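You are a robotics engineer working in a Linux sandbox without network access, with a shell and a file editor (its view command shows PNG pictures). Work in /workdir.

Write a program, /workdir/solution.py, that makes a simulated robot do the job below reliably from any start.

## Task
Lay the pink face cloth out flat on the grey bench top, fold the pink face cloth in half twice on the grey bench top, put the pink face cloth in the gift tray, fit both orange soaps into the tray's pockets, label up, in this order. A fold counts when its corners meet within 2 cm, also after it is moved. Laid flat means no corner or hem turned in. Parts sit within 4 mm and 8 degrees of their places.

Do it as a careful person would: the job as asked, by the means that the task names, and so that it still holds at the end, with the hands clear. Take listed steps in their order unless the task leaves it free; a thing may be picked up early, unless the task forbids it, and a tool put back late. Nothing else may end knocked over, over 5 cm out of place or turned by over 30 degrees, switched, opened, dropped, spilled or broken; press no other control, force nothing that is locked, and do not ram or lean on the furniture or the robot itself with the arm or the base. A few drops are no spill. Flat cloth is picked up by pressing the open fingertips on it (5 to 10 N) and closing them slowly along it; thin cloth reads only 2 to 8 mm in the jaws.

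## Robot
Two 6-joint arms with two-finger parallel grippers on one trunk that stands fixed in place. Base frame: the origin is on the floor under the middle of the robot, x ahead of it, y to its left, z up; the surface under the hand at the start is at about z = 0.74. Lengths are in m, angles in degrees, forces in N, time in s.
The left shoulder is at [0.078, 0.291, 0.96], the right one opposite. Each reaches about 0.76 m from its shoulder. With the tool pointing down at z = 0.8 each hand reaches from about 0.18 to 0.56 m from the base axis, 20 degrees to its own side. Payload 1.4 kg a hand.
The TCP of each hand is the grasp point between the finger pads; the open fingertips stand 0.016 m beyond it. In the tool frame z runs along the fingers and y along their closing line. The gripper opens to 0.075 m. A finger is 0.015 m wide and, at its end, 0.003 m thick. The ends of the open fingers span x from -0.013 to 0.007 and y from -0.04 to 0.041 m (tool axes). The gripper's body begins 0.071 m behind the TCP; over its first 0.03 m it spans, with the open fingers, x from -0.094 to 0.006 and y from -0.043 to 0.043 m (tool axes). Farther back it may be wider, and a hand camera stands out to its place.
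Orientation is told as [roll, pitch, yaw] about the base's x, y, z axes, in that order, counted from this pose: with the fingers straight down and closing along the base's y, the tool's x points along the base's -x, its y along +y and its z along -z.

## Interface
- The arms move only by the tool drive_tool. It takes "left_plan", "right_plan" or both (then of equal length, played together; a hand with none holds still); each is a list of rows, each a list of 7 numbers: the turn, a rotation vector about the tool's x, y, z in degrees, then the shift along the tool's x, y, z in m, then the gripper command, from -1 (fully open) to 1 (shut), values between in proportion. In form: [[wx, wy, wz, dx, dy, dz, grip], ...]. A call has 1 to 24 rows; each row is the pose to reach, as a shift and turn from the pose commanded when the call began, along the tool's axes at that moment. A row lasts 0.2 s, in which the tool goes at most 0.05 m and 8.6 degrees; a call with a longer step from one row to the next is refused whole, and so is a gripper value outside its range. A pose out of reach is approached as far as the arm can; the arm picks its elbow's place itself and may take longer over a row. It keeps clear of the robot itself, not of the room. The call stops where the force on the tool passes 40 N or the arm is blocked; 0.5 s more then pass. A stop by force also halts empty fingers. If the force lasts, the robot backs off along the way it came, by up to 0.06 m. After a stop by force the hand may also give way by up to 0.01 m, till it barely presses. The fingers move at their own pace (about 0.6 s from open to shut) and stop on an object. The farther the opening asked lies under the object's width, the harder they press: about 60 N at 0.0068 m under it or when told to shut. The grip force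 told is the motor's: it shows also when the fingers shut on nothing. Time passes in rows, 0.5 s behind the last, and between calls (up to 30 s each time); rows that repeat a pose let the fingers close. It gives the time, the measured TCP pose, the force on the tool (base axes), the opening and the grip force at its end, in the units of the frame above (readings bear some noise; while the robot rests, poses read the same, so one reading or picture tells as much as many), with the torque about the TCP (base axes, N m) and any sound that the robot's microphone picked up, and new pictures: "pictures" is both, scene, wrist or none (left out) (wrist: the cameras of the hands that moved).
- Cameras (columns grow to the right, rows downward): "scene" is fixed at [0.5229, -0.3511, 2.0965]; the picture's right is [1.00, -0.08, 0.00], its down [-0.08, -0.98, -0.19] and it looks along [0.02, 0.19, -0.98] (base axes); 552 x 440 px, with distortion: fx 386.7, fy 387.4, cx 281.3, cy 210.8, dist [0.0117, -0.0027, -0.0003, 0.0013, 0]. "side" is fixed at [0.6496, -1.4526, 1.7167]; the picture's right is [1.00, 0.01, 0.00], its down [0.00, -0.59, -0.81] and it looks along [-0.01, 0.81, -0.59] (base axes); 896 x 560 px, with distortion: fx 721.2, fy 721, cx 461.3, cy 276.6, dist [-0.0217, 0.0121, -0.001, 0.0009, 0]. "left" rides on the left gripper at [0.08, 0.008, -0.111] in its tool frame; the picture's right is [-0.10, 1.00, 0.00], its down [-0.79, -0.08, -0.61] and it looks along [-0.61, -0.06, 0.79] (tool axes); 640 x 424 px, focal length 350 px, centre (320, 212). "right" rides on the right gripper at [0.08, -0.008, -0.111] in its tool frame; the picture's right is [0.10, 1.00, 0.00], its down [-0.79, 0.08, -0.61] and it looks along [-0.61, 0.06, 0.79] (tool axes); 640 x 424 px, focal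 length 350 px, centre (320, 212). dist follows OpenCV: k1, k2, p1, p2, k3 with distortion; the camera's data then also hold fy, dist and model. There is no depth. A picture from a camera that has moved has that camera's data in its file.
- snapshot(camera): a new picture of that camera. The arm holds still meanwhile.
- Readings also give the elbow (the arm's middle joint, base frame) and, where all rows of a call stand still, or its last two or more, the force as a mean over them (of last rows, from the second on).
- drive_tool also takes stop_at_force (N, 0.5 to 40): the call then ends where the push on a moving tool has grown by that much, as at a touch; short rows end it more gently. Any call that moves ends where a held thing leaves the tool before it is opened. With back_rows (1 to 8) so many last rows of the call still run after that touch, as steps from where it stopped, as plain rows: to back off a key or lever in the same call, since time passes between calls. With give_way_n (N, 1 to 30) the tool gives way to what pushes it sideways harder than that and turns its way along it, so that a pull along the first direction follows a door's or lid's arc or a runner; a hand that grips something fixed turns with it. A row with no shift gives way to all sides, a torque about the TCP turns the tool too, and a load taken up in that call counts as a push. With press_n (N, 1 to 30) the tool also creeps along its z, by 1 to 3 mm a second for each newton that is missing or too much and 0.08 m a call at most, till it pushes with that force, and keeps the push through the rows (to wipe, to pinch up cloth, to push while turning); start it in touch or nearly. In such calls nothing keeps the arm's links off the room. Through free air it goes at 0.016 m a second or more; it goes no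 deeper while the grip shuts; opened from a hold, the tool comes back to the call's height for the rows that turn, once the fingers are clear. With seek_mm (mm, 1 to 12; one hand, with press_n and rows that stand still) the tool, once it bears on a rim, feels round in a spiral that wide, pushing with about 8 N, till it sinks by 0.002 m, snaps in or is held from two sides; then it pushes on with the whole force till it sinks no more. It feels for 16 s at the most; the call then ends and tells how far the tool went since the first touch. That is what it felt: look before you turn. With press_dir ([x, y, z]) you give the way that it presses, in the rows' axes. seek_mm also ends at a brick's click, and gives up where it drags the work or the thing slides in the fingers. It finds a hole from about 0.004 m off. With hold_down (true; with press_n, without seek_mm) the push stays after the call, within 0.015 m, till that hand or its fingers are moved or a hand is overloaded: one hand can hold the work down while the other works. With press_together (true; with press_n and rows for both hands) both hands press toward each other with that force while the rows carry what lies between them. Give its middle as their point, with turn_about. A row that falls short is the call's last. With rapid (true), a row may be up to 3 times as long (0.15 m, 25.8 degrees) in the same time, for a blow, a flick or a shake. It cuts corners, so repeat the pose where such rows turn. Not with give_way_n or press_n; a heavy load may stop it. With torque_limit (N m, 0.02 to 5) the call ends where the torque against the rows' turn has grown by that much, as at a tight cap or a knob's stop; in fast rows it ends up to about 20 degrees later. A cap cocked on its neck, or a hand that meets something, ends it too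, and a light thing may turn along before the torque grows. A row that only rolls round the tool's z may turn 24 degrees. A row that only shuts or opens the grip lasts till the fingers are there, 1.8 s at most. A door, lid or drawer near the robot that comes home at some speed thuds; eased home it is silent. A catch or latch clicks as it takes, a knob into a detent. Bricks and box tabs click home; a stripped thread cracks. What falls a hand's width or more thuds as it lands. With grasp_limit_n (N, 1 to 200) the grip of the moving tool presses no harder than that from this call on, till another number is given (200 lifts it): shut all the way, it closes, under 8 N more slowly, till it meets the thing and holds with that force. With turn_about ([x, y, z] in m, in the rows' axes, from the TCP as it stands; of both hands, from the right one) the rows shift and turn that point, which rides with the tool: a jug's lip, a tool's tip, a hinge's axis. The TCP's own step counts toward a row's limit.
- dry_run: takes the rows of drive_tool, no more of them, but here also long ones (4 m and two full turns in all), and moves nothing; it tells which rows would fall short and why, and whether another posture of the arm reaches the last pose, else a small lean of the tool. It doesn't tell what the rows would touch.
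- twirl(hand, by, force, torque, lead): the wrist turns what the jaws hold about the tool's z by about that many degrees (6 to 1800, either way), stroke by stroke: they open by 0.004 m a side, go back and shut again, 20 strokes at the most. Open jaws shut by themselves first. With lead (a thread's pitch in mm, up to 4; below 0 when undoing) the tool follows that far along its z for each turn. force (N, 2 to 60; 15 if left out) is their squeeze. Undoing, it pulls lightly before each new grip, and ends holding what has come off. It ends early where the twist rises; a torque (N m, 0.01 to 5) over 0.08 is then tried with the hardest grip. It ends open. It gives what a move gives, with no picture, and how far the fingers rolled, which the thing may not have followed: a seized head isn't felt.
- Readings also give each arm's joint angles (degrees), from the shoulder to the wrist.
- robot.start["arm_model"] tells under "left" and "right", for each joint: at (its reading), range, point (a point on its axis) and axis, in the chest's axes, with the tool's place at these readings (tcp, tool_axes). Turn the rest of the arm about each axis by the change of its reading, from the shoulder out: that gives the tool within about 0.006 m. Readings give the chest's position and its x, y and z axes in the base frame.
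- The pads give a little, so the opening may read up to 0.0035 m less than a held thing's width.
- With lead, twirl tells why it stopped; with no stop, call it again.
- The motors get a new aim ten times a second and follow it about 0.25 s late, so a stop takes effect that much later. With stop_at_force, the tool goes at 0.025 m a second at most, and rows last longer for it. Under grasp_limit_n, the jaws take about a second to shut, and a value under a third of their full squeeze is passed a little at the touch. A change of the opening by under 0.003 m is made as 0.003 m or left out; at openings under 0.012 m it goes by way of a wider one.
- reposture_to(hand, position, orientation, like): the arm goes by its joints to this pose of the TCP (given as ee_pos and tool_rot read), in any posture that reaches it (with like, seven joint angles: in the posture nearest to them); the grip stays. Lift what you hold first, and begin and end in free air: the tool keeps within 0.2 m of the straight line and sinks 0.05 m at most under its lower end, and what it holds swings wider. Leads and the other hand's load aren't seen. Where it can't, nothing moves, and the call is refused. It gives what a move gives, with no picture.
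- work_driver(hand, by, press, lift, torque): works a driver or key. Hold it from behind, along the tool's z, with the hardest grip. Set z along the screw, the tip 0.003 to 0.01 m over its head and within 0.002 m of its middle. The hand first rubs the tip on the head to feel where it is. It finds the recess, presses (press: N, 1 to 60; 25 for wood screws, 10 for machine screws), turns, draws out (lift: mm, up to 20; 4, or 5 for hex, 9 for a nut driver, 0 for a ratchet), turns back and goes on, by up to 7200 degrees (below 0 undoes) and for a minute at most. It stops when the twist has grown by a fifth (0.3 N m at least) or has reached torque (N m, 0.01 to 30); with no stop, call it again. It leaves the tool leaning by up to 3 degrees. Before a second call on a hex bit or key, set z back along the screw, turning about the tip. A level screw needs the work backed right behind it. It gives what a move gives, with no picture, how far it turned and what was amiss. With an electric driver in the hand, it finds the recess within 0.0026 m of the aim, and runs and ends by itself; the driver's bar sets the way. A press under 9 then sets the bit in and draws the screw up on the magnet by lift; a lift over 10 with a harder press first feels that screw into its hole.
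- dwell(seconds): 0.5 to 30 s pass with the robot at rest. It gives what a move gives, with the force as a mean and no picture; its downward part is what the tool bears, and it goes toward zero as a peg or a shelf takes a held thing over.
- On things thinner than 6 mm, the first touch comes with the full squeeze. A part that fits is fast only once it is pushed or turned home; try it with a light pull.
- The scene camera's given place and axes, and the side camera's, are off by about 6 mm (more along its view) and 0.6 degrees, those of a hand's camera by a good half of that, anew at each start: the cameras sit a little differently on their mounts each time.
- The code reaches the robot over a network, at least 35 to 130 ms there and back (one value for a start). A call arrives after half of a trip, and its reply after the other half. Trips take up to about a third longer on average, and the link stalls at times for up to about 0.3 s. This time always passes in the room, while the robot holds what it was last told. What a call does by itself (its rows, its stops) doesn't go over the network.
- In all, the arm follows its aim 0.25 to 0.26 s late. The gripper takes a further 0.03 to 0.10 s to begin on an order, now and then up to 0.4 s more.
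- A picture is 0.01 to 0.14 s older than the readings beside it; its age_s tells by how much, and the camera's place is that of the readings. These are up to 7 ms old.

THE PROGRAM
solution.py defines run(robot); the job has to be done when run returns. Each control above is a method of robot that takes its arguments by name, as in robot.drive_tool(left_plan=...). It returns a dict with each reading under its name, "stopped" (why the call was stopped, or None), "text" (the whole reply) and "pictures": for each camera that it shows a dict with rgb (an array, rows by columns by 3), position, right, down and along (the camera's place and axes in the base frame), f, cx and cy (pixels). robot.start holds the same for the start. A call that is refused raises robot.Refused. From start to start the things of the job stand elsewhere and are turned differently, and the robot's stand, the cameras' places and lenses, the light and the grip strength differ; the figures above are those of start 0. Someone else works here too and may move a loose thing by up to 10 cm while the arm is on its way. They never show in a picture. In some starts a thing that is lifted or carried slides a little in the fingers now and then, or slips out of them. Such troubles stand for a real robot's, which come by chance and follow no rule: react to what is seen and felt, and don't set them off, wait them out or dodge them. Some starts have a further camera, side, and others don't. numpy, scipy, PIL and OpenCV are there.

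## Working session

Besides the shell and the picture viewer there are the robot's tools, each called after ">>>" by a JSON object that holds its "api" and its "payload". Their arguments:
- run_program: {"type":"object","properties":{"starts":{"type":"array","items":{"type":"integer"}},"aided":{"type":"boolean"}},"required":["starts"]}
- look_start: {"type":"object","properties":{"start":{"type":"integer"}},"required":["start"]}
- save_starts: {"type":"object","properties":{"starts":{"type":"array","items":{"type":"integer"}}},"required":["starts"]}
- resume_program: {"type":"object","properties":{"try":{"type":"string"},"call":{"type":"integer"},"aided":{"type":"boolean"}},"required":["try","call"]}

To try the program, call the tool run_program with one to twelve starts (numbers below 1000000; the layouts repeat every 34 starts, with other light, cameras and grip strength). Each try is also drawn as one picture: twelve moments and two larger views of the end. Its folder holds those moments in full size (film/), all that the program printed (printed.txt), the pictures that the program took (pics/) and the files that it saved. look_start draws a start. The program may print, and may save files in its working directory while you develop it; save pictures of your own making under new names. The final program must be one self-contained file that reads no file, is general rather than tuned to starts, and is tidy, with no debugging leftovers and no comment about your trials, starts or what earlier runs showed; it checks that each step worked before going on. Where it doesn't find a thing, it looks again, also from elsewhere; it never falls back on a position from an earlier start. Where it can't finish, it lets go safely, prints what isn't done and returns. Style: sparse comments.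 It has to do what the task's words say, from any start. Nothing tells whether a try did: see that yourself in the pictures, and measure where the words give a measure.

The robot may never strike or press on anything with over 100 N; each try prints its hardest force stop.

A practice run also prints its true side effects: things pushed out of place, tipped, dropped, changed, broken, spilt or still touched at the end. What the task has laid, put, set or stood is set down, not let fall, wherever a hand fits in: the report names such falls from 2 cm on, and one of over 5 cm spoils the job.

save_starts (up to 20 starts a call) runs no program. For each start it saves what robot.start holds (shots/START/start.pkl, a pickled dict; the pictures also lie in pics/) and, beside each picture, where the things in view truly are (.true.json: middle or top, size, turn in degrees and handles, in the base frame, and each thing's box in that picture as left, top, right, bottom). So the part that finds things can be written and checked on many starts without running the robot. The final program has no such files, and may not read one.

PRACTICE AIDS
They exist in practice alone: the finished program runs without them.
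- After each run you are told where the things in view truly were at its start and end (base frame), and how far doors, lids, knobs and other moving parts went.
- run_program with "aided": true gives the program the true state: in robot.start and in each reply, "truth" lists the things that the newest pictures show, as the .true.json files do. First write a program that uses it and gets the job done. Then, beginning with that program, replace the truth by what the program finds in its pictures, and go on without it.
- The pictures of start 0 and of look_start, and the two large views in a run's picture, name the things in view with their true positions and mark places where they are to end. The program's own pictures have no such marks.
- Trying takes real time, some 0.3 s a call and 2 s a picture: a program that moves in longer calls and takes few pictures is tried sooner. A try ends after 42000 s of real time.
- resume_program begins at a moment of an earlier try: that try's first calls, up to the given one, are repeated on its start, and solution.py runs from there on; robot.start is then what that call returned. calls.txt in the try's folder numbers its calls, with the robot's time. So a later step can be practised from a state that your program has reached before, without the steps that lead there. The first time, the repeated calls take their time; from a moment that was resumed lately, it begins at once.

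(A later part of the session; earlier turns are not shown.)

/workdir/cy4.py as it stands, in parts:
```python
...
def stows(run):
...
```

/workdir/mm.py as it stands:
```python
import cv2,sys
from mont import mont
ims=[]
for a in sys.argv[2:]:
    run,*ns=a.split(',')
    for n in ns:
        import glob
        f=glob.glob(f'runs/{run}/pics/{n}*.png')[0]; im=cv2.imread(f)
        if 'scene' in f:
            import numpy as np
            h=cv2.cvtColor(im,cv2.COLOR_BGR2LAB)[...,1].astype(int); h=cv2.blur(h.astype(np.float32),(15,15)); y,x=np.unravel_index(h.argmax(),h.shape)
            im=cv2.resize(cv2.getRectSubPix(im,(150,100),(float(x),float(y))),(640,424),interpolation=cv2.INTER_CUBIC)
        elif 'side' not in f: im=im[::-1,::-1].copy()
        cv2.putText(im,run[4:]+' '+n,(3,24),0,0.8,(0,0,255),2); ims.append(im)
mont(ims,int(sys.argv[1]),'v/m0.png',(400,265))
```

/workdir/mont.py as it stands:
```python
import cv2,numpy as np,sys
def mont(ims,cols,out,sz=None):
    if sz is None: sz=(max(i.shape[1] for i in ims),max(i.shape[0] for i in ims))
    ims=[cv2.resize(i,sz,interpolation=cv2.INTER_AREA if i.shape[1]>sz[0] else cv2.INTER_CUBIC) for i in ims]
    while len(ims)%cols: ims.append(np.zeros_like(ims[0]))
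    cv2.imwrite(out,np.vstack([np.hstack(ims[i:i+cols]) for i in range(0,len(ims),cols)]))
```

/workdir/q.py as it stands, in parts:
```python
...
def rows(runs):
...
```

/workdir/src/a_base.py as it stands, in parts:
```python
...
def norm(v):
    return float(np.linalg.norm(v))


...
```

```bash
cd /workdir && diff runs/060_start*6/solution.py runs/061_start*6/solution.py 2>/dev/null | head -5; a=$(ls -d runs/060_* | head -1); b=$(ls -d runs/061_* | head -1); diff $a/solution.py $b/solution.py | cut -c1-240; tail -42 $b/solution.py | cut -c1-260; python3 - <<'E'
from cy4 import *
for runs in (['056','057','058'],['068','074'],['075'],['060'],['061']):
    S=[c for r in runs for c in stows(r) if abs(c['d']).max()<35]
    d=np.array([c['d'] for c in S]); print(runs,len(S),'BA,CB,DC along',np.c_[d[:,0],d[:,2]-d[:,0],d[:,4]-d[:,2]].mean(0),np.c_[d[:,0],d[:,2]-d[:,0],d[:,4]-d[:,2]].std(0),'across',np.c_[d[:,1],d[:,3]-d[:,1],d[:,5]-d[:,3]].mean(0),np.c_[d[:,1],d[:,3]-d[:,1],d[:,5]-d[:,3]].std(0))
    p=np.array([c['prev'] for c in S]); print('   corr with prev', [round(np.corrcoef(d[:,j],p[:,j])[0,1],2) for j in range(6)])
E
```

```text
2031,2032c2031,2034
< D1=((0.047,0.075,0.18),(0.047,0.075,0.13),(0.037,0.06,0.1),(0.018,0.03,0.069),(0.0,0.006,0.046),(-0.01,-0.006,0.033),(-0.005,-0.003,0.022))
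< VARIANTS=[{},dict(D=D1,draw=0.012),dict(draw=0.02)]
---
> H=DESCENT[:4]
> VARIANTS=[dict(D=H+((0.01,0.01,0.046),(0,0,0.032),(0,0,0.026)),level=0.021),
>  dict(D=H+((0.01,0.01,0.05),(0,0,0.038),(0,0,0.032)),level=0.029),
>  dict(D=H+((0.004,0.01,0.046),(-0.006,0,0.033),(-0.003,0,0.026)),level=0.021,inset=0.014,draw=0.006)]
    if not turns: return self.slide(quad, self.place(0.08, -0.06))
    R = tool(yaw, pitch_of(turns[0])); log('  plans', [(0, round(pitch_of(R)), 0)])
    spot = Spot(at, quad[1] + 0.02 * v, R, u, V.get('step', 0.012))
    if not self.pinch(quad, {hand: spot}, min(bite + 0.018, 0.074), 4, True, 8.0): return
    rig.stay([hand], pictures='wrist'); dev_state('held', u, v)
    if rig.width(hand) < 0.005:
        log('NOTE thin', rig.width(hand)); return self.unroll({hand: spot}, 0.013, bite + 0.012)
    end = Spot(home, None, tool(0, pitch_of(R)), w, 0.008, spot.trim)
    def down(*stops, **options):
        return self.carry({hand: [(end.at + x * w + y * left_of(w), self.floor[hand] + z, None, end.stop(0, 0, 0.004 * (z > 0.03))[3]) for x, y, z in stops]}, **options)
    self.carry({hand: [(spot.at + x * u, z) for x, z in ((0.005, 0.045), (0.025, 0.095), (0.03, 0.18))]}, {hand: spot.stop(0, 0)[3]})
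    D = V.get('D', DESCENT)
    down(D[0], step=0.025, hold=1)
    down(*D[1:5], step=0.012)
    down(*D[5:], step=0.01, hold=1, pictures='wrist'); dev_state('down', w, left_of(w))
    self.unroll({hand: end}, V.get('level', 0.013), min(bite + 0.012, 0.074), draw=V.get('draw', 0.0))
    self.spine = w
real_run=run
def run(robot):
    dev_reply(robot.start); VAR['cap']=CAP
    key=int(abs(robot.start['pictures']['scene']['position'][0])*1e4)
    VAR['least']=(6,12,16)[key//7%3]
    Soaps.fill=lambda self:None
    def put_in(self, outline):
        if not outline.is_folded(0.5,0.5): return outline
        VAR['cap']=1e9
        for i in range(N):
            if not 0.2 < outline.area / CLOTH ** 2 < 0.34: break
            k=(i+key)%len(VARIANTS)
            outline = self.attempt(cycle, self, outline, dict(VARIANTS[k],k=k))
            dev_state('stow', self.spine, left_of(self.spine)); log('BED area', round(outline.area / CLOTH ** 2, 3))
        raise TimeoutError
    Cloth.put_in=put_in
    try: real_run(robot)
    except TimeoutError: pass
    except Exception: log('  | EXC',traceback.format_exc()[-600:])
    log('END',NOW[0])
CAP=240; N=6
H=DESCENT[:4]
VARIANTS=[dict(D=H+((0.01,0.01,0.046),(0,0,0.032),(0,0,0.026)),level=0.021),
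 dict(D=H+((0.01,0.01,0.05),(0,0,0.038),(0,0,0.032)),level=0.029),
 dict(D=H+((0.004,0.01,0.046),(-0.006,0,0.033),(-0.003,0,0.026)),level=0.021,inset=0.014,draw=0.006)]
['056', '057', '058'] 35 BA,CB,DC along [-0.8  -2.86  0.77] [6.79 3.41 4.01] across [-1.09 -1.   -5.86] [3.72 2.5  2.75]
   corr with prev [np.float64(-0.33), np.float64(-0.17), np.float64(0.23), np.float64(-0.05), np.float64(0.12), np.float64(-0.17)]
['068', '074'] 24 BA,CB,DC along [ 2.5  -1.17  2.62] [4.11 4.48 3.43] across [-0.21 -2.17 -6.54] [2.53 3.52 3.4 ]
   corr with prev [np.float64(-0.45), np.float64(0.18), np.float64(0.11), np.float64(-0.11), np.float64(0.13), np.float64(-0.34)]
['075'] 12 BA,CB,DC along [-3.67 -2.83  1.  ] [5.79 4.49 4.9 ] across [ 0.42 -1.17 -4.83] [3.59 2.41 2.7 ]
   corr with prev [np.float64(-0.04), np.float64(0.12), np.float64(0.34), np.float64(0.17), np.float64(-0.11), np.float64(0.39)]
['060'] 70 BA,CB,DC along [-2.06  0.84  0.33] [4.11 3.09 1.86] across [ 2.46 -0.99 -1.83] [3.46 2.39 2.34]
   corr with prev [np.float64(-0.26), np.float64(-0.23), np.float64(-0.04), np.float64(-0.05), np.float64(-0.17), np.float64(-0.04)]
['061'] 71 BA,CB,DC along [-3.56  2.13 -0.42] [7.14 4.18 2.22] across [ 2.73 -1.66 -1.44] [7.21 2.85 2.22]
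   corr with prev [np.float64(-0.14), np.float64(-0.11), np.float64(-0.15), np.float64(-0.13), np.float64(-0.05), np.float64(-0.02)]
```

```bash
cd /workdir && cat > j2.py <<'E'
import numpy as np
from q import rows
from scipy.optimize import minimize
np.set_printoptions(suppress=True,precision=1,linewidth=150)
F=[];D=[]
for r in ['056','057','058','062','063','068','074','075']:
    R=[c for c in rows([r]) if 'fold2' in c and c['fold2m']<33]
    if not R: continue
    f=np.array([c['fold2'] for c in R]); F.append(f-f.mean(0))
    S=[c for c in R if 'stow' in c and abs(c['stow']-c['fold2']).max()<22]
    if S: d=np.array([c['stow']-c['fold2'] for c in S]); D.append(d-d.mean(0))
F=np.vstack(F);D=np.vstack(D); print(len(F),F.std(0),len(D),D.std(0))
print(np.corrcoef(F.T).round(2)*10)
rng=np.random.default_rng(0); N=20000
def g(M): return rng.multivariate_normal(np.zeros(6),np.cov(M.T),N)
e2,e3=g(F),g(D)
def mx(P,mode):
    P=np.concatenate([np.zeros((len(P),1,2)),P.reshape(-1,3,2)],1)
    pr=[(0,1),(1,2),(2,3),(0,3)]+([(0,2),(1,3)] if mode=='all' else [])
    return np.max([np.linalg.norm(P[:,i]-P[:,j],axis=1) for i,j in pr],0)
mean=np.array([-11,0,-11,0,0,0.])
al=np.array([1,0,1,0,1,0]); ac=1-al; sw=[1,0,3,2,5,4]
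for name,e in (('f2 only',e2),('now',e2+e3),('swapped stow',e2+e3[:,sw]),('half stow',e2+e3/2),('half f2',e2/2+e3),('no f2 across',e2*al+e3),('no f2 along',e2*ac+e3),('both .7',.7*(e2+e3)),('both .5',.5*(e2+e3)),('half along both',(e2+e3)*(ac+al/2)),('swapped, half f2 along',e2*(ac+al/2)+e3[:,sw])):
    print(name.ljust(25),[float(np.mean(mx(mean+e,m)<20.3).round(2)) for m in('all','adj')])
E
python3 j2.py; for f in 39 40 41 42 43; do echo "== $f"; head -c 1500 src/x$f.py; done
```

```text
92 [3.7 4.8 3.6 5.4 5.8 5.4] 78 [4.5 2.6 5.3 3.2 7.  3.9]
[[10.  -7.5  7.4 -4.7  7.7 -4.1]
 [-7.5 10.  -4.6  6.1 -5.7  4. ]
 [ 7.4 -4.6 10.  -5.1  7.  -5.6]
 [-4.7  6.1 -5.1 10.  -3.5  5.5]
 [ 7.7 -5.7  7.  -3.5 10.  -4.7]
 [-4.1  4.  -5.6  5.5 -4.7 10. ]]
f2 only                   [0.92, 0.95]
now                       [0.69, 0.82]
swapped stow              [0.75, 0.84]
half stow                 [0.87, 0.92]
half f2                   [0.83, 0.93]
no f2 across              [0.77, 0.87]
no f2 along               [0.81, 0.93]
both .7                   [0.91, 0.96]
both .5                   [0.99, 1.0]
half along both           [0.93, 0.97]
swapped, half f2 along    [0.84, 0.92]
== 39
def hanging(robot, floor):
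    dev_reply(robot.start); VAR['cap'] = 1e9
    rig = Rig(robot); job = Cloth(rig)
    for h in HANDS:
        p, R = rig.pose(h)
        rig.reply = robot.reposture_to(hand=h, position=p.tolist(), orientation=Rot.from_matrix(R @ DOWN).as_euler('xyz', degrees=True).tolist())
        rig.arms[h].sent = rig.arms[h].goal = (p, R)
    rig.arms['right'].width = 0.0012
    job.floor['right'] = floor
    VAR['pairs'] = dict(left=(ORD[2], ORD[3]), right=(ORD[1], ORD[0]))
    return rig, job
def run(robot):
    try:
        rig, job = hanging(robot, 0.0069)
        hand = 'right'; w = heading(180)
        end = Spot(np.array([0.46, 0.03]), None, tool(90, 20), w, 0.008, 0.012)
        def shot(tag):
            rig.stay(HANDS, pictures='wrist'); dev_state(tag, w, left_of(w)); dev_show(rig, hand, tag)
        def down(*stops, **options):
            return job.carry({hand: [(end.at + x * w + y * left_of(w), job.floor[hand] + z, None, end.stop(0, 0, 0.004 * (z > 0.03))[3]) for x, y, z in stops]}, **options)
        down(DESCENT[0], step=0.025, hold=1)
        rig.travel({'left': leaning('left', (0.46, 0.2), 0.1, tool(-90, 35))}, SPAN)
        down(*DESCENT[1:-2], step=0.012)
        rig.move({'left': [(*leaning('left', (0.465, 0.1), 0.045, tool(-90, 35)), None)]}); shot('d1')
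        down(*DESCENT[-2:], step=0.01, hold=1); shot('down')
        for wd in np.linspace(0.014, 0.066, 7):
            xy, z, _, R = end.stop(wd, job.floor[hand] + 0.013)
            jo== 40
def cycle(self, outline, V):
    log('STOW'); log('VARIANT', V)
    rig, hand, bite = self.rig, 'right', V.get('bite', 0.054)
    quad, u, v = self.frame_of(outline, self.spine)
    at = quad[1] + V.get('inset', 0.02) * unit(quad[0] - quad[1]) + bite * u
    w = left_of(self.ahead); home = self.place(0.13, -0.08); yaw = bearing(u) - 90
    turns = self.steady(hand, (at - 0.025 * u, yaw, 8), (at, yaw, 40), (home + 0.06 * w, 0, 40), (home, 0, 35), (home - 0.025 * w, 0, 10), least=VAR['least'])
    if not turns: return self.slide(quad, self.place(0.08, -0.06))
    R = tool(yaw, pitch_of(turns[0])); log('  plans', [(0, round(pitch_of(R)), 0)])
    spot = Spot(at, quad[1] + 0.02 * v, R, u, V.get('step', 0.012))
    if not self.pinch(quad, {hand: spot}, min(bite + 0.018, 0.074), 4, True, 8.0): return
    rig.stay([hand], pictures='wrist'); dev_state('held', u, v)
    if rig.width(hand) < 0.005:
        log('NOTE thin', rig.width(hand)); return self.unroll({hand: spot}, 0.013, bite + 0.012)
    end = Spot(home, None, tool(0, pitch_of(R)), w, 0.008, spot.trim)
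    def down(*stops, **options):
        return self.carry({hand: [(end.at + x * w + y * left_of(w), self.floor[hand] + z, None, end.stop(0, 0, 0.004 * (z > 0.03))[3]) for x, y, z in stops]}, **options)
    self.carry({hand: [(spot.at + x * u, z) for x, z in ((0.005, 0.045), (0.025, 0.095), (0.03, 0.18))]}, {hand: spot.stop(0, 0)[3]})
    D = V.get('D', DESCENT)
    down(D[0], step=0.025, hold=1)
    down(*D[1:5], step=0.012)
 == 41
def tamp(self):
    rig, hand = self.rig, 'right'
    end, tray = VAR.pop('landed'); w = end.inward; l = left_of(w); c = points_of(tray, BED)[:2]
    dev_state('open', w, l)
    y = (end.at - c) @ l
    log('  landed', ((end.at - c) @ w * 1000).round(), (y * 1000).round())
    def at(x, y): return c + x * w + y * l
    R = turn_of(-math.radians(6) * np.r_[l, 0]) @ end.R
    z0 = self.floor[hand] + BED_LEVEL
    def go(*stops, **o): return self.carry({hand: [(at(x, y), z, 0.0, R) for x, y, z in stops]}, None, o.pop('step', 0.008), **o) if 0 else rig.move(self.paths({hand: [(at(x, y), z, 0.0, R) for x, y, z in stops]}), step=o.pop('step', 0.008), **o)
    x0 = -HALF_BED + 0.017
    go((x0, y, z0 + 0.055), step=0.015, hold=1); rig.settle([hand], 0.002, 2)
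    go((x0, y, z0 + 0.008)); go((x0, y, z0 + 0.001), push=3.0, hold=2, pictures='wrist'); dev_show(rig, [hand], 'bed')
    p, Q = rig.pose(hand); z = tips(p, Q)[2] - BENCH - self.lift[hand]
    log('  bedz', round(1000 * (z - z0), 1)); dev_state('t0', w, l)
    z = min(z, z0 + 0.004) + 0.001
    for L in (0.134, 0.126, 0.118, 0.11):
        x = HALF_BED - L - 0.003
        go((x, y, z), step=0.006, hold=1); rig.settle([hand], 0.002, 1); rig.stay([hand], pictures='wrist'); dev_show(rig, [hand], 'tamp'); dev_state(f'in{L*1000:.0f}', w, l)
        go((x - 0.025, y, z + 0.001), step=0.008, hold=2, pictures='wrist'); dev_state(f'out{L*1000:.0f}', w, l)
    go((x - 0.025, y, z + 0.06), step=0.012)
real_run=run
def run(robot):
    dev== 42
def turn(self, outline):
    log('TURN')
    hand = 'right'; quad, u, v = self.frame_of(outline, self.spine)
    at, to = quad.mean(0), self.place(0.09, -0.07)
    turns = self.steady(hand, (at, bearing(u), 0), (to, bearing(self.ahead), 0))
    R = {hand: turns[0]}
    if (self.hover(quad, {hand: Spot(at, at, turns[0])}, 0.06, 4, 0.07)
            and self.carry({hand: [(at, 0.012)]}, R, 0.01)
            and self.carry({hand: [(at, 0.009)]}, R, push=5.0, hold=1)):
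        p = pitch_of(turns[0])
        self.carry({hand: [(at + f * (to - at), 0.009, None, tool(bearing(u) + f * wrap(bearing(self.ahead) - bearing(u)), p)) for f in np.arange(1, 19) / 18]}, None, 0.01, push=5.0, hold=1)
        self.spine = self.ahead
def cycle(self, outline, V):
    log('STOW'); log('VARIANT', V)
    rig, hand, bite = self.rig, 'right', V['bite']
    quad, u, v = self.frame_of(outline, self.spine)
    at = quad[1] + V['inset'] * unit(quad[2] - quad[1]) + bite * v
    w = left_of(self.ahead); home = self.place(0.02 + V['inset'], -0.138 + bite); yaw = bearing(v) - 90
    turns = self.steady(hand, (at - 0.025 * v, yaw, 8), (at, yaw, 40), (home + 0.06 * w + 0.075 * self.ahead, 0, 40), (home, 0, 35), (home - 0.025 * w, 0, 10), least=VAR['least'])
    if not turns: return self.slide(quad, self.place(0.08, -0.06))
    R = tool(yaw, pitch_of(turns[0])); log('  plans', [(0, round(pitch_of(R)), 0)])
    spot = Spot(at, quad[1] + 0.02 * u, R, v, V.get('step', 0.012))
    if not self.pinch(quad, {hand: spot== 43
def setup(robot):
    dev_reply(robot.start); VAR['cap'] = 1e9
    rig = Rig(robot); job = Cloth(rig); dev_resync(rig)
    for h in HANDS: rig.arms[h].width = SPAN
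    o = job.look()
    oc = np.array(TRUTH['pink face cloth']['own_corners'])
    case = min(CASES, key=lambda c: norm(c.mean(0) - oc.mean(0)))
    A, B, C, D = min(itertools.permutations(range(4)), key=lambda p: norm(oc[list(p)] - case))
    VAR['pairs'] = dict(left=(C, D), right=(B, A))
    dirs = [heading(bearing(job.tray[1][:, 0]) + t) for t in (0, 90, 180, 270)]
    job.spine = max(dirs, key=lambda u: (o.centre - oc.mean(0)[:2]) @ (u + left_of(u)))
    return rig, job, o
def run(robot):
    try:
        rig, job, o = setup(robot); hand = 'right'
        quad, u, v = job.frame_of(o, job.spine); c = quad.mean(0)
        dev_state('start', u, v); dev_tray(job, o)
        def shot(tag):
            rig.stay([hand], pictures='wrist'); dev_state(tag, u, v); dev_show(rig, hand, tag)
        az = bearing(c - base_of(hand)[:2])
        yaws = sorted((bearing(u) + t for t in (0, 90, 180, 270)), key=lambda y: abs(wrap(y - az)))
        for yaw in yaws:
            turns = job.steady(hand, (c + 0.05 * u, yaw, 0), (c - 0.05 * u, yaw, 0), least=-4)
            if turns: break
        R = turns[0]; log('yaw', round(wrap(yaw - bearing(u))), 'pitch', round(pitch_of(R)))
        rig.travel({hand: job.paths({hand: [(c, 0.13)]}, {hand: R})[hand][0][:2]}, 0.04, hold=1, pictures='wrist')
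        seen = sight_tray(rig.hand_view(hand
```

```bash
cd /workdir && ls runs | sed 's/_start.*//' | uniq -c | tr '\n' ' '; echo; grep -l "def hanging" runs/*/solution.py; for d in $(grep -l "def hanging" runs/*/solution.py | xargs -n1 dirname); do ls $d/pics | grep png | tail -40 | tr '\n' ' '; grep '^ST' $d/log.txt | cut -c1-120; done
```

```text
      1 003       3 004      12 005      12 006      12 007       6 008      12 009      12 010       8 011       6 012      12 013      12 014       1 015      12 016       1 017       1 018       1 019       1 020       1 021       1 022       1 023       1 024       1 025      12 026       1 027      12 028       1 029       1 030       1 031       1 032       1 033       1 034       1 035       1 036       1 037       4 038       4 039      12 040      12 041       1 042      12 044      12 045      12 046      12 047      12 049      12 050      12 051       1 052      12 053      12 054       1 055      12 056      12 057      12 058       1 059      12 060      12 061      12 062      12 063       1 064       1 065       1 066       1 067      12 068       1 069       1 070       1 071       1 072       1 073      12 074      12 075      12 076 
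runs/059_start219/solution.py
212_scene.png 223_left.png 223_right.png 226_left.png 226_right.png 229_left.png 229_right.png 232_left.png 232_right.png 235_left.png 235_right.png 238_left.png 238_right.png 242_left.png 242_right.png 245_left.png 245_right.png 248_left.png 248_right.png 250_left.png 250_right.png ST d1 B[8, -5] C[13, 0] D[15, 15] max=21 z [52, 68, 86, 93] A [-474, -29] top 93 t=264
ST down B[9, -6] C[14, -1] D[18, 14] max=23 z [33, 50, 67, 75] A [-484, -54] top 76 t=267
ST open B[12, -7] C[15, -1] D[24, 13] max=27 z [28, 41, 58, 65] A [-492, -56] top 78 t=269
ST open B[11, -5] C[15, -1] D[32, 11] max=34 z [24, 40, 52, 59] A [-499, -57] top 79 t=272
ST open B[16, -10] C[25, -6] D[43, 2] max=43 z [6, 38, 56, 53] A [-509, -53] top 81 t=273
ST open B[8, -12] C[10, -5] D[28, -1] max=28 z [6, 30, 45, 47] A [-509, -50] top 82 t=276
ST open B[2, -13] C[4, -4] D[15, -1] max=18 z [3, 7, 42, 38] A [-513, -45] top 82 t=278
ST open B[2, -14] C[-4, 0] D[13, -1] max=17 z [3, 8, 20, 29] A [-512, -45] top 83 t=280
ST open B[2, -14] C[-4, 0] D[13, -2] max=17 z [3, 8, 19, 27] A [-511, -44] top 83 t=282
ST up B[1, -14] C[-5, 1] D[11, -3] max=16 z [3, 6, 21, 30] A [-511, -33] top 73 t=284
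```

```bash
cd /workdir && python3 mm.py 4 059_start219,223_left,226_left,229_left,232_left,235_left,238_left,242_left,245_left,248_left,250_left,226_right,248_right
```

```text
(no output)
```

View /workdir/v/m0.png

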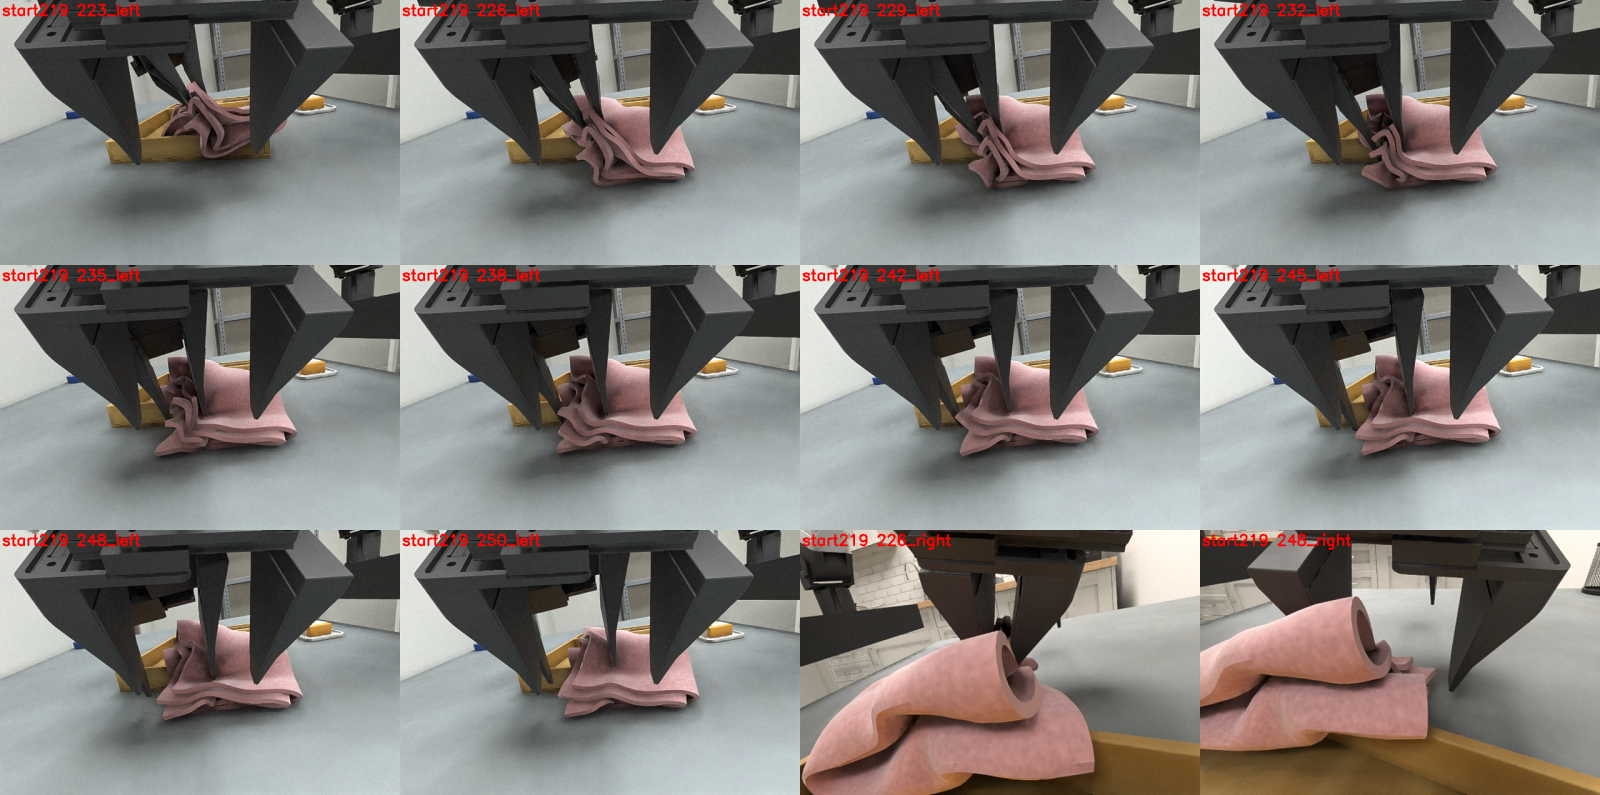

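```bash
cd /workdir && for r in 017 018 019 020 021 022 023 024 025 027 029 030 031 032 033 034 035 036 037; do d=$(ls -d runs/${r}_*); echo "== $d: $(tail -3 $d/solution.py | tr '\n' ' ' | cut -c1-200)"; grep -E '^(ST|GAPS)' $d/log.txt | grep -v 'fold1' | awk 'NR==1{print} {l=$0} END{print l}' | cut -c1-130; done 2>&1 | head -70; cat src/x23.py | cut -c1-200 | head -56
```

```text
== runs/017_start4:     mid_fold(job,o)     o=job.look(); dev_state('fold2',u,v); q,u,v=job.frame_of(o)     views(job,o,u,v,dict(right=q[2]),'views',((90,0,0,0.06),)) 
ST touch B-A[17, 15] C-D[-15, 9] z [3, 10, 17, 5] A [553, -31] D [569, 236] top 20 t=113
ST views B[32, -51] C[-5, 6] D[8, 8] max=66 z [3, 7, 24, 9] A [547, 62] top 30 t=142
== runs/018_start4:     for w,dz in ((0.015,0.003),(0.03,0.008),(0.045,0.016),(0.055,0.035),(0.055,0.06)):         self.carry({h:[(xy,0.024+dz,w)] for h,xy in ends.items()},turns,0.015,hold=1,pictures='wrist'); dev_track

== runs/019_start4:     job.first_fold(o); o=job.look(); q,u,v=job.frame_of(o); dev_state('fold1',u,v)     mid_fold(job,o,ku=0.03)     o=job.look(); dev_state('fold2',u,v); q,u,v=job.frame_of(o) 
ST free B-A[37, 153] C-D[43, -101] z [20, 7, 3, 3] A [465, 30] D [442, 274] top 51 t=138
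ST fold2 B-A[37, 153] C-D[43, -101] z [20, 7, 3, 3] A [465, 30] D [442, 274] top 51 t=141
== runs/020_start4:     o=job.look(); q,u,v=job.frame_of(o); P=VAR['pairs']=true_pairs(u,v); VAR['order']=[P['left'][0],P['right'][0],P['right'][1],P['left'][1]]; dev_state('fold1',u,v)     mid_fold(job,o,ku=0.02,w0=0.07
ST free B[19, 18] C[2, 40] D[22, 21] max=40 z [9, 28, 2, 8] A [456, 155] top 33 t=144
ST fold2 B[19, 18] C[2, 40] D[22, 21] max=40 z [9, 28, 2, 8] A [456, 155] top 33 t=147
== runs/021_start4:     o=job.look(); dev_state('fold2',u,v); q,u,v=job.frame_of(o)     pat(job,o,'left',q[3]-0.03*u-0.018*v,u,v,'far')     pat(job,o,'left',q[0]+0.025*u-0.03*v,u,v,'near'); dev_state('pat',u,v) 
ST fold2 B[11, 7] C[2, -3] D[-4, 30] max=34 z [3, 10, 20, 32] A [446, -5] top 48 t=139
ST pat B[11, 6] C[2, -2] D[-3, 31] max=34 z [3, 10, 21, 32] A [446, -19] top 45 t=153
== runs/022_start4:     stroke(job,'left',at-0.02*v,0.02*u,u,v,'+u',1.0)     stroke(job,'left',at-0.02*v,-0.02*u,u,v,'-u',1.0)     stroke(job,'left',at-0.03*v,0.02*v,u,v,'back',1.0) 
ST start B[11, 6] C[2, -3] D[-4, 30] max=34 z [3, 10, 20, 32] A [446, -18] top 48 t=139
ST back B[13, 5] C[2, -4] D[2, 30] max=34 z [3, 9, 20, 32] A [451, -36] top 45 t=185
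== runs/023_start4:     for yaw,pitch in ((-135,20),(-125,30),(-110,38),(-135,5)): peek(job,'left',t,yaw,pitch,0.2)     rig.park()     for yaw,pitch in ((90,38),(90,25),(70,38),(100,38)): peek(job,'right',t,yaw,pitch,0.2

== runs/024_start4:     for yaw,pitch in ((-135,20),(-125,30),(-110,38),(-90,38)): peek(job,'left',t,yaw,pitch,0.2)     rig.park()     for yaw,pitch in ((105,38),(110,30)): peek(job,'right',t,yaw,pitch,0.2) 

== runs/025_start4:     job.second_fold(o)     o=job.look(); dev_state('fold2',u,v); q,u,v=job.frame_of(o)     job.stow(o); after_stow(job) 
ST fold2 B[12, 5] C[0, 5] D[3, 30] max=30 z [3, 11, 23, 31] A [439, -27] top 51 t=142
ST stow B[20, -148] C[10, -145] D[15, -95] max=149 z [8, 8, 20, 33] A [329, 459] top 45 t=177
== runs/027_start10:     VAR['pairs']=dict(left=(C,D),right=(B,A)); VAR['order']=[C,B,A,D]; dev_state('fold2',u,v)     job.stow(o); o,_,w=after_stow(job); q=o.quad(); c=q[np.argmax(q@(-left_of(w)-w))]     views(job,{'righ
ST fold2 B[0, -8] C[8, -7] D[-5, 6] max=18 z [3, 8, 14, 27] A [478, -7] top 43 t=179
ST tray46 B[-2, -15] C[4, -15] D[-7, -1] max=17 z [9, 12, 24, 38] A [581, 272] top 45 t=226
== runs/029_start4:     halve(job,q,dict(left=q.mean(0)),dict(left=bearing(u)),v,0.07,2,0,40,8,0.06)     o=job.look(); q,u,v=job.frame_of(o); dev_state('fold2',u,v)     centre_lift(job,o,'left',0.075,8,200); o=job.look()
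ST pinch B-A[-222, 0] C-D[-219, 0] z [3, 3, 6, 5] A [546, -16] D [548, 251] top 25 t=85
ST relaid B[-65, -58] C[-49, -3] D[-7, 13] max=83 z [3, 8, 4, 3] A [438, 255] top 52 t=155
== runs/030_start4:             job.carry({h:[s.stop(w,0.003,-0.3*w) for w in (0.014,0.03,0.045)]+[s.stop(0.045,0.03,-0.01)] for h,s in spots.items()},hold=1,pictures='wrist')         job.let_go(HANDS)     job.look() 

== runs/031_start4:     else:         VAR['pairs']=P=true_pairs(u,v); VAR['order']=[P['left'][0],P['right'][0],P['right'][1],P['left'][1]]; dev_state('fold1',u,v)         job.second_fold(o); job.look(); dev_state('fold2'
ST fold2 B[10, 7] C[7, 4] D[-2, 39] max=39 z [3, 9, 21, 35] A [441, 12] top 47 t=173
ST fold2 B[10, 7] C[7, 4] D[-2, 39] max=39 z [3, 9, 21, 35] A [441, 12] top 47 t=173
== runs/032_start4:     else:         VAR['pairs']=P=true_pairs(u,v); VAR['order']=[P['left'][0],P['right'][0],P['right'][1],P['left'][1]]; dev_state('fold1',u,v)         job.second_fold(o); job.look(); dev_state('fold2'

== runs/033_start10:     o,u,v=ridge_stow(job,o)     q=o.quad(); c=q[np.argmax(q@(u-v))]     views(job,{'right':(c,v)},u,v,'tray',(40,)) 
ST fold2 B[0, -8] C[8, -7] D[-5, 6] max=18 z [3, 8, 14, 27] A [478, -7] top 43 t=179
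ST stow B[10, -23] C[20, -27] D[15, -12] max=33 z [7, 9, 17, 39] A [378, -535] top 59 t=224
== runs/034_start10:     o=job.look(); q,u,v=job.frame_of(o)     oc=np.array(TRUTH['pink face cloth']['own_corners']); A,B,C,D=np.argsort(oc[:,2]); VAR['pairs']=dict(left=(C,D),right=(B,A)); VAR['order']=[C,B,A,D]; dev_st
ST fold2 B[0, -8] C[8, -7] D[-5, 6] max=18 z [3, 8, 14, 27] A [478, -8] top 43 t=179
ST stow B[6, -26] C[18, -23] D[19, -10] max=29 z [8, 8, 14, 28] A [531, 263] top 51 t=225
== runs/035_start10:     o=job.look(); q,u,v=job.frame_of(o)     oc=np.array(TRUTH['pink face cloth']['own_corners']); A,B,C,D=np.argsort(oc[:,2]); VAR['pairs']=dict(left=(C,D),right=(B,A)); VAR['order']=[C,B,A,D]; dev_st
ST fold2 B[0, -8] C[8, -7] D[-5, 6] max=18 z [3, 8, 14, 27] A [478, -8] top 43 t=179
ST down B[-11, -6] C[-4, -26] D[-1, -1] max=26 z [3, 3, 13, 30] A [481, 3] top 36 t=214
== runs/036_start10:     o=job.look(); q,u,v=job.frame_of(o)     oc=np.array(TRUTH['pink face cloth']['own_corners']); A,B,C,D=np.argsort(oc[:,2]); VAR['pairs']=dict(left=(C,D),right=(B,A)); VAR['order']=[C,B,A,D]; dev_st
ST fold2 B[0, -8] C[8, -7] D[-5, 6] max=18 z [3, 8, 14, 27] A [478, -8] top 43 t=179
ST stow B[4, -29] C[7, -41] D[-1, -35] max=42 z [49, 49, 41, 27] A [396, 440] top 57 t=230
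== runs/037_start10:     oc=np.array(TRUTH['pink face cloth']['own_corners']); A,B,C,D=np.argsort(oc[:,2]); VAR['pairs']=dict(left=(C,D),right=(B,A)); VAR['order']=[C,B,A,D]; dev_state('fold2',v*-1,u)     swivel(job,o); o
ST fold2 B[8, 0] C[7, 8] D[-6, -5] max=18 z [3, 8, 14, 27] A [8, 478] top 43 t=179
ST stow B[0, 1] C[-4, 0] D[-27, 5] max=28 z [8, 15, 24, 28] A [588, 358] top 42 t=252

def near_stow(self, outline):
    log('STOW')
    rig, hand = self.rig, 'right'
    quad, u, v = self.frame_of(outline)
    bite = VAR['d3']
    at = quad[1] + VAR['s3'] * unit(quad[0] - quad[1]) + bite * u
    azimuth = bearing(self.tray[0] - base_of(hand)) - 30

    def landing(tray, at):
        trail, overhang = heading(azimuth + wrap(bearing(tray[1][:, 0]) - azimuth, 90)), quad.mean(0) - at
        return points_of(tray, BED)[:2] - (overhang @ u + VAR['back3']) * trail - (overhang @ v) * left_of(trail), trail

    end, trail = landing(self.tray, at)
    poses = (at, bearing(v), 0), (at - 0.03 * u, bearing(v), -8), (at, bearing(v), -44), (end, bearing(trail) + 90, -VAR['out3'])
    turns = self.steady(hand, *poses, least=VAR['least3']) or self.steady(hand, *poses[:3])
    if not turns:
        raise Failed('the folded cloth is out of reach')
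    log('  pitch', round(math.degrees(math.asin(-turns[0][2, 0]))), 'trail', bearing(trail))
    spot = Spot(at, quad[1] + 0.02 * v, turns[0], u, VAR['step3'])
    leant = turn_of(-math.radians(VAR['out3']) * np.r_[v, 0]) @ spot.R

    def down(tray, stops):
        end, trail = landing(tray, spot.at)
        return ({hand: [(end + x * trail, *rest) for x, *rest in stops]},
                {hand: rz(math.radians(bearing(trail) - bearing(u))) @ leant})

    rig.travel({hand: self.paths(*down(self.tray, [(0.02, 0.1)]))[hand][0][:2]}, 0.06, hold=1, pictures='wrist')
    shift = np.r_[self.shift[hand], 0]
    seen = sight_tray(rig.hand_view(hand), (self.tray[0] + shift, self.tray[1]))
    log('  tray', None if seen is None else (seen[0] - self.tray[0] - shift) * 1000); DBG.clear()
    if self.pinch(quad, {hand: spot}, min(bite + 0.022, SPAN), 4, True, push=VAR['push3']):
        tray = self.tray if seen is None else (seen[0] - np.r_[self.shift[hand], 0], seen[1])
        rig.stay([hand], pictures='wrist')
        dev_gaps('held', u, v)
        if (self.carry({hand: [(spot.at + 0.005 * u, 0.05, None, spot.stop(0, 0)[3]), (spot.at + 0.025 * u, 0.1), (spot.at + 0.02 * u, 0.15)]},
                       {hand: leant}, pictures='wrist') and not dev_gaps('up', u, v)
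                and self.carry(*down(tray, [(VAR['down'][0][0], 0.15)]), 0.025, hold=1, pictures='wrist')):
            dev_side(rig)
            end, trail = landing(tray, spot.at); VAR['uv'] = trail, left_of(trail); dev_gaps('over', *VAR['uv'])
            for stop in VAR['down'][1:]:
                self.carry(*down(tray, [stop]), 0.014, hold=1, pictures='wrist'); dev_gaps('down', *VAR['uv'])
            pin = Spot(end, None, rz(math.radians(bearing(trail) - bearing(u))) @ spot.R, trail, VAR['unstep3'])
            pin.trim, width = spot.trim, bite + 0.016
            self.carry({hand: [pin.stop(0.011, VAR['low3'] + 0.007)[:2] + (None, pin.stop(0.011, 0)[3])]}, None, 0.008, hold=1, pictures='wrist')
            dev_gaps('low', *VAR['uv']); dev_show(rig, hand, 'low')
            self.unroll({hand: pin}, VAR['low3'], width, lambda w: 0.0, VAR['unpush'])
    self.let_go([hand], 0.05)
def main(robot):
    dev_reply(robot.start); defaults()
    VAR.update(d3=0.045, s3=0.055, out3=42, least3=0, back3=0.0, unstep3=0.012, low3=0.008, down=[(0.06,0.15),(0.055,0.105),(0.035,0.07),(0.012,0.046),(0.002,0.032)])
    rig=Rig(robot); dev_resync(rig); job=Cloth(rig)
    o=job.look(); q,u,v=job.frame_of(o)
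    oc=np.array(TRUTH['pink face cloth']['own_corners']); A,B,C,D=np.argsort(oc[:,2]); VAR['pairs']=dict(left=(C,D),right=(B,A)); VAR['order']=[C,B,A,D]; dev_state('fold2',u,v)
    near_stow(job,o); o=job.look(); dev_state('stow',*VAR['uv']); log('off centre',np.array(VAR['uv'])@(o.centre-points_of(job.tray,BED)[:2]),'area',o.area/CLOTH**2); dev_side(rig)
```

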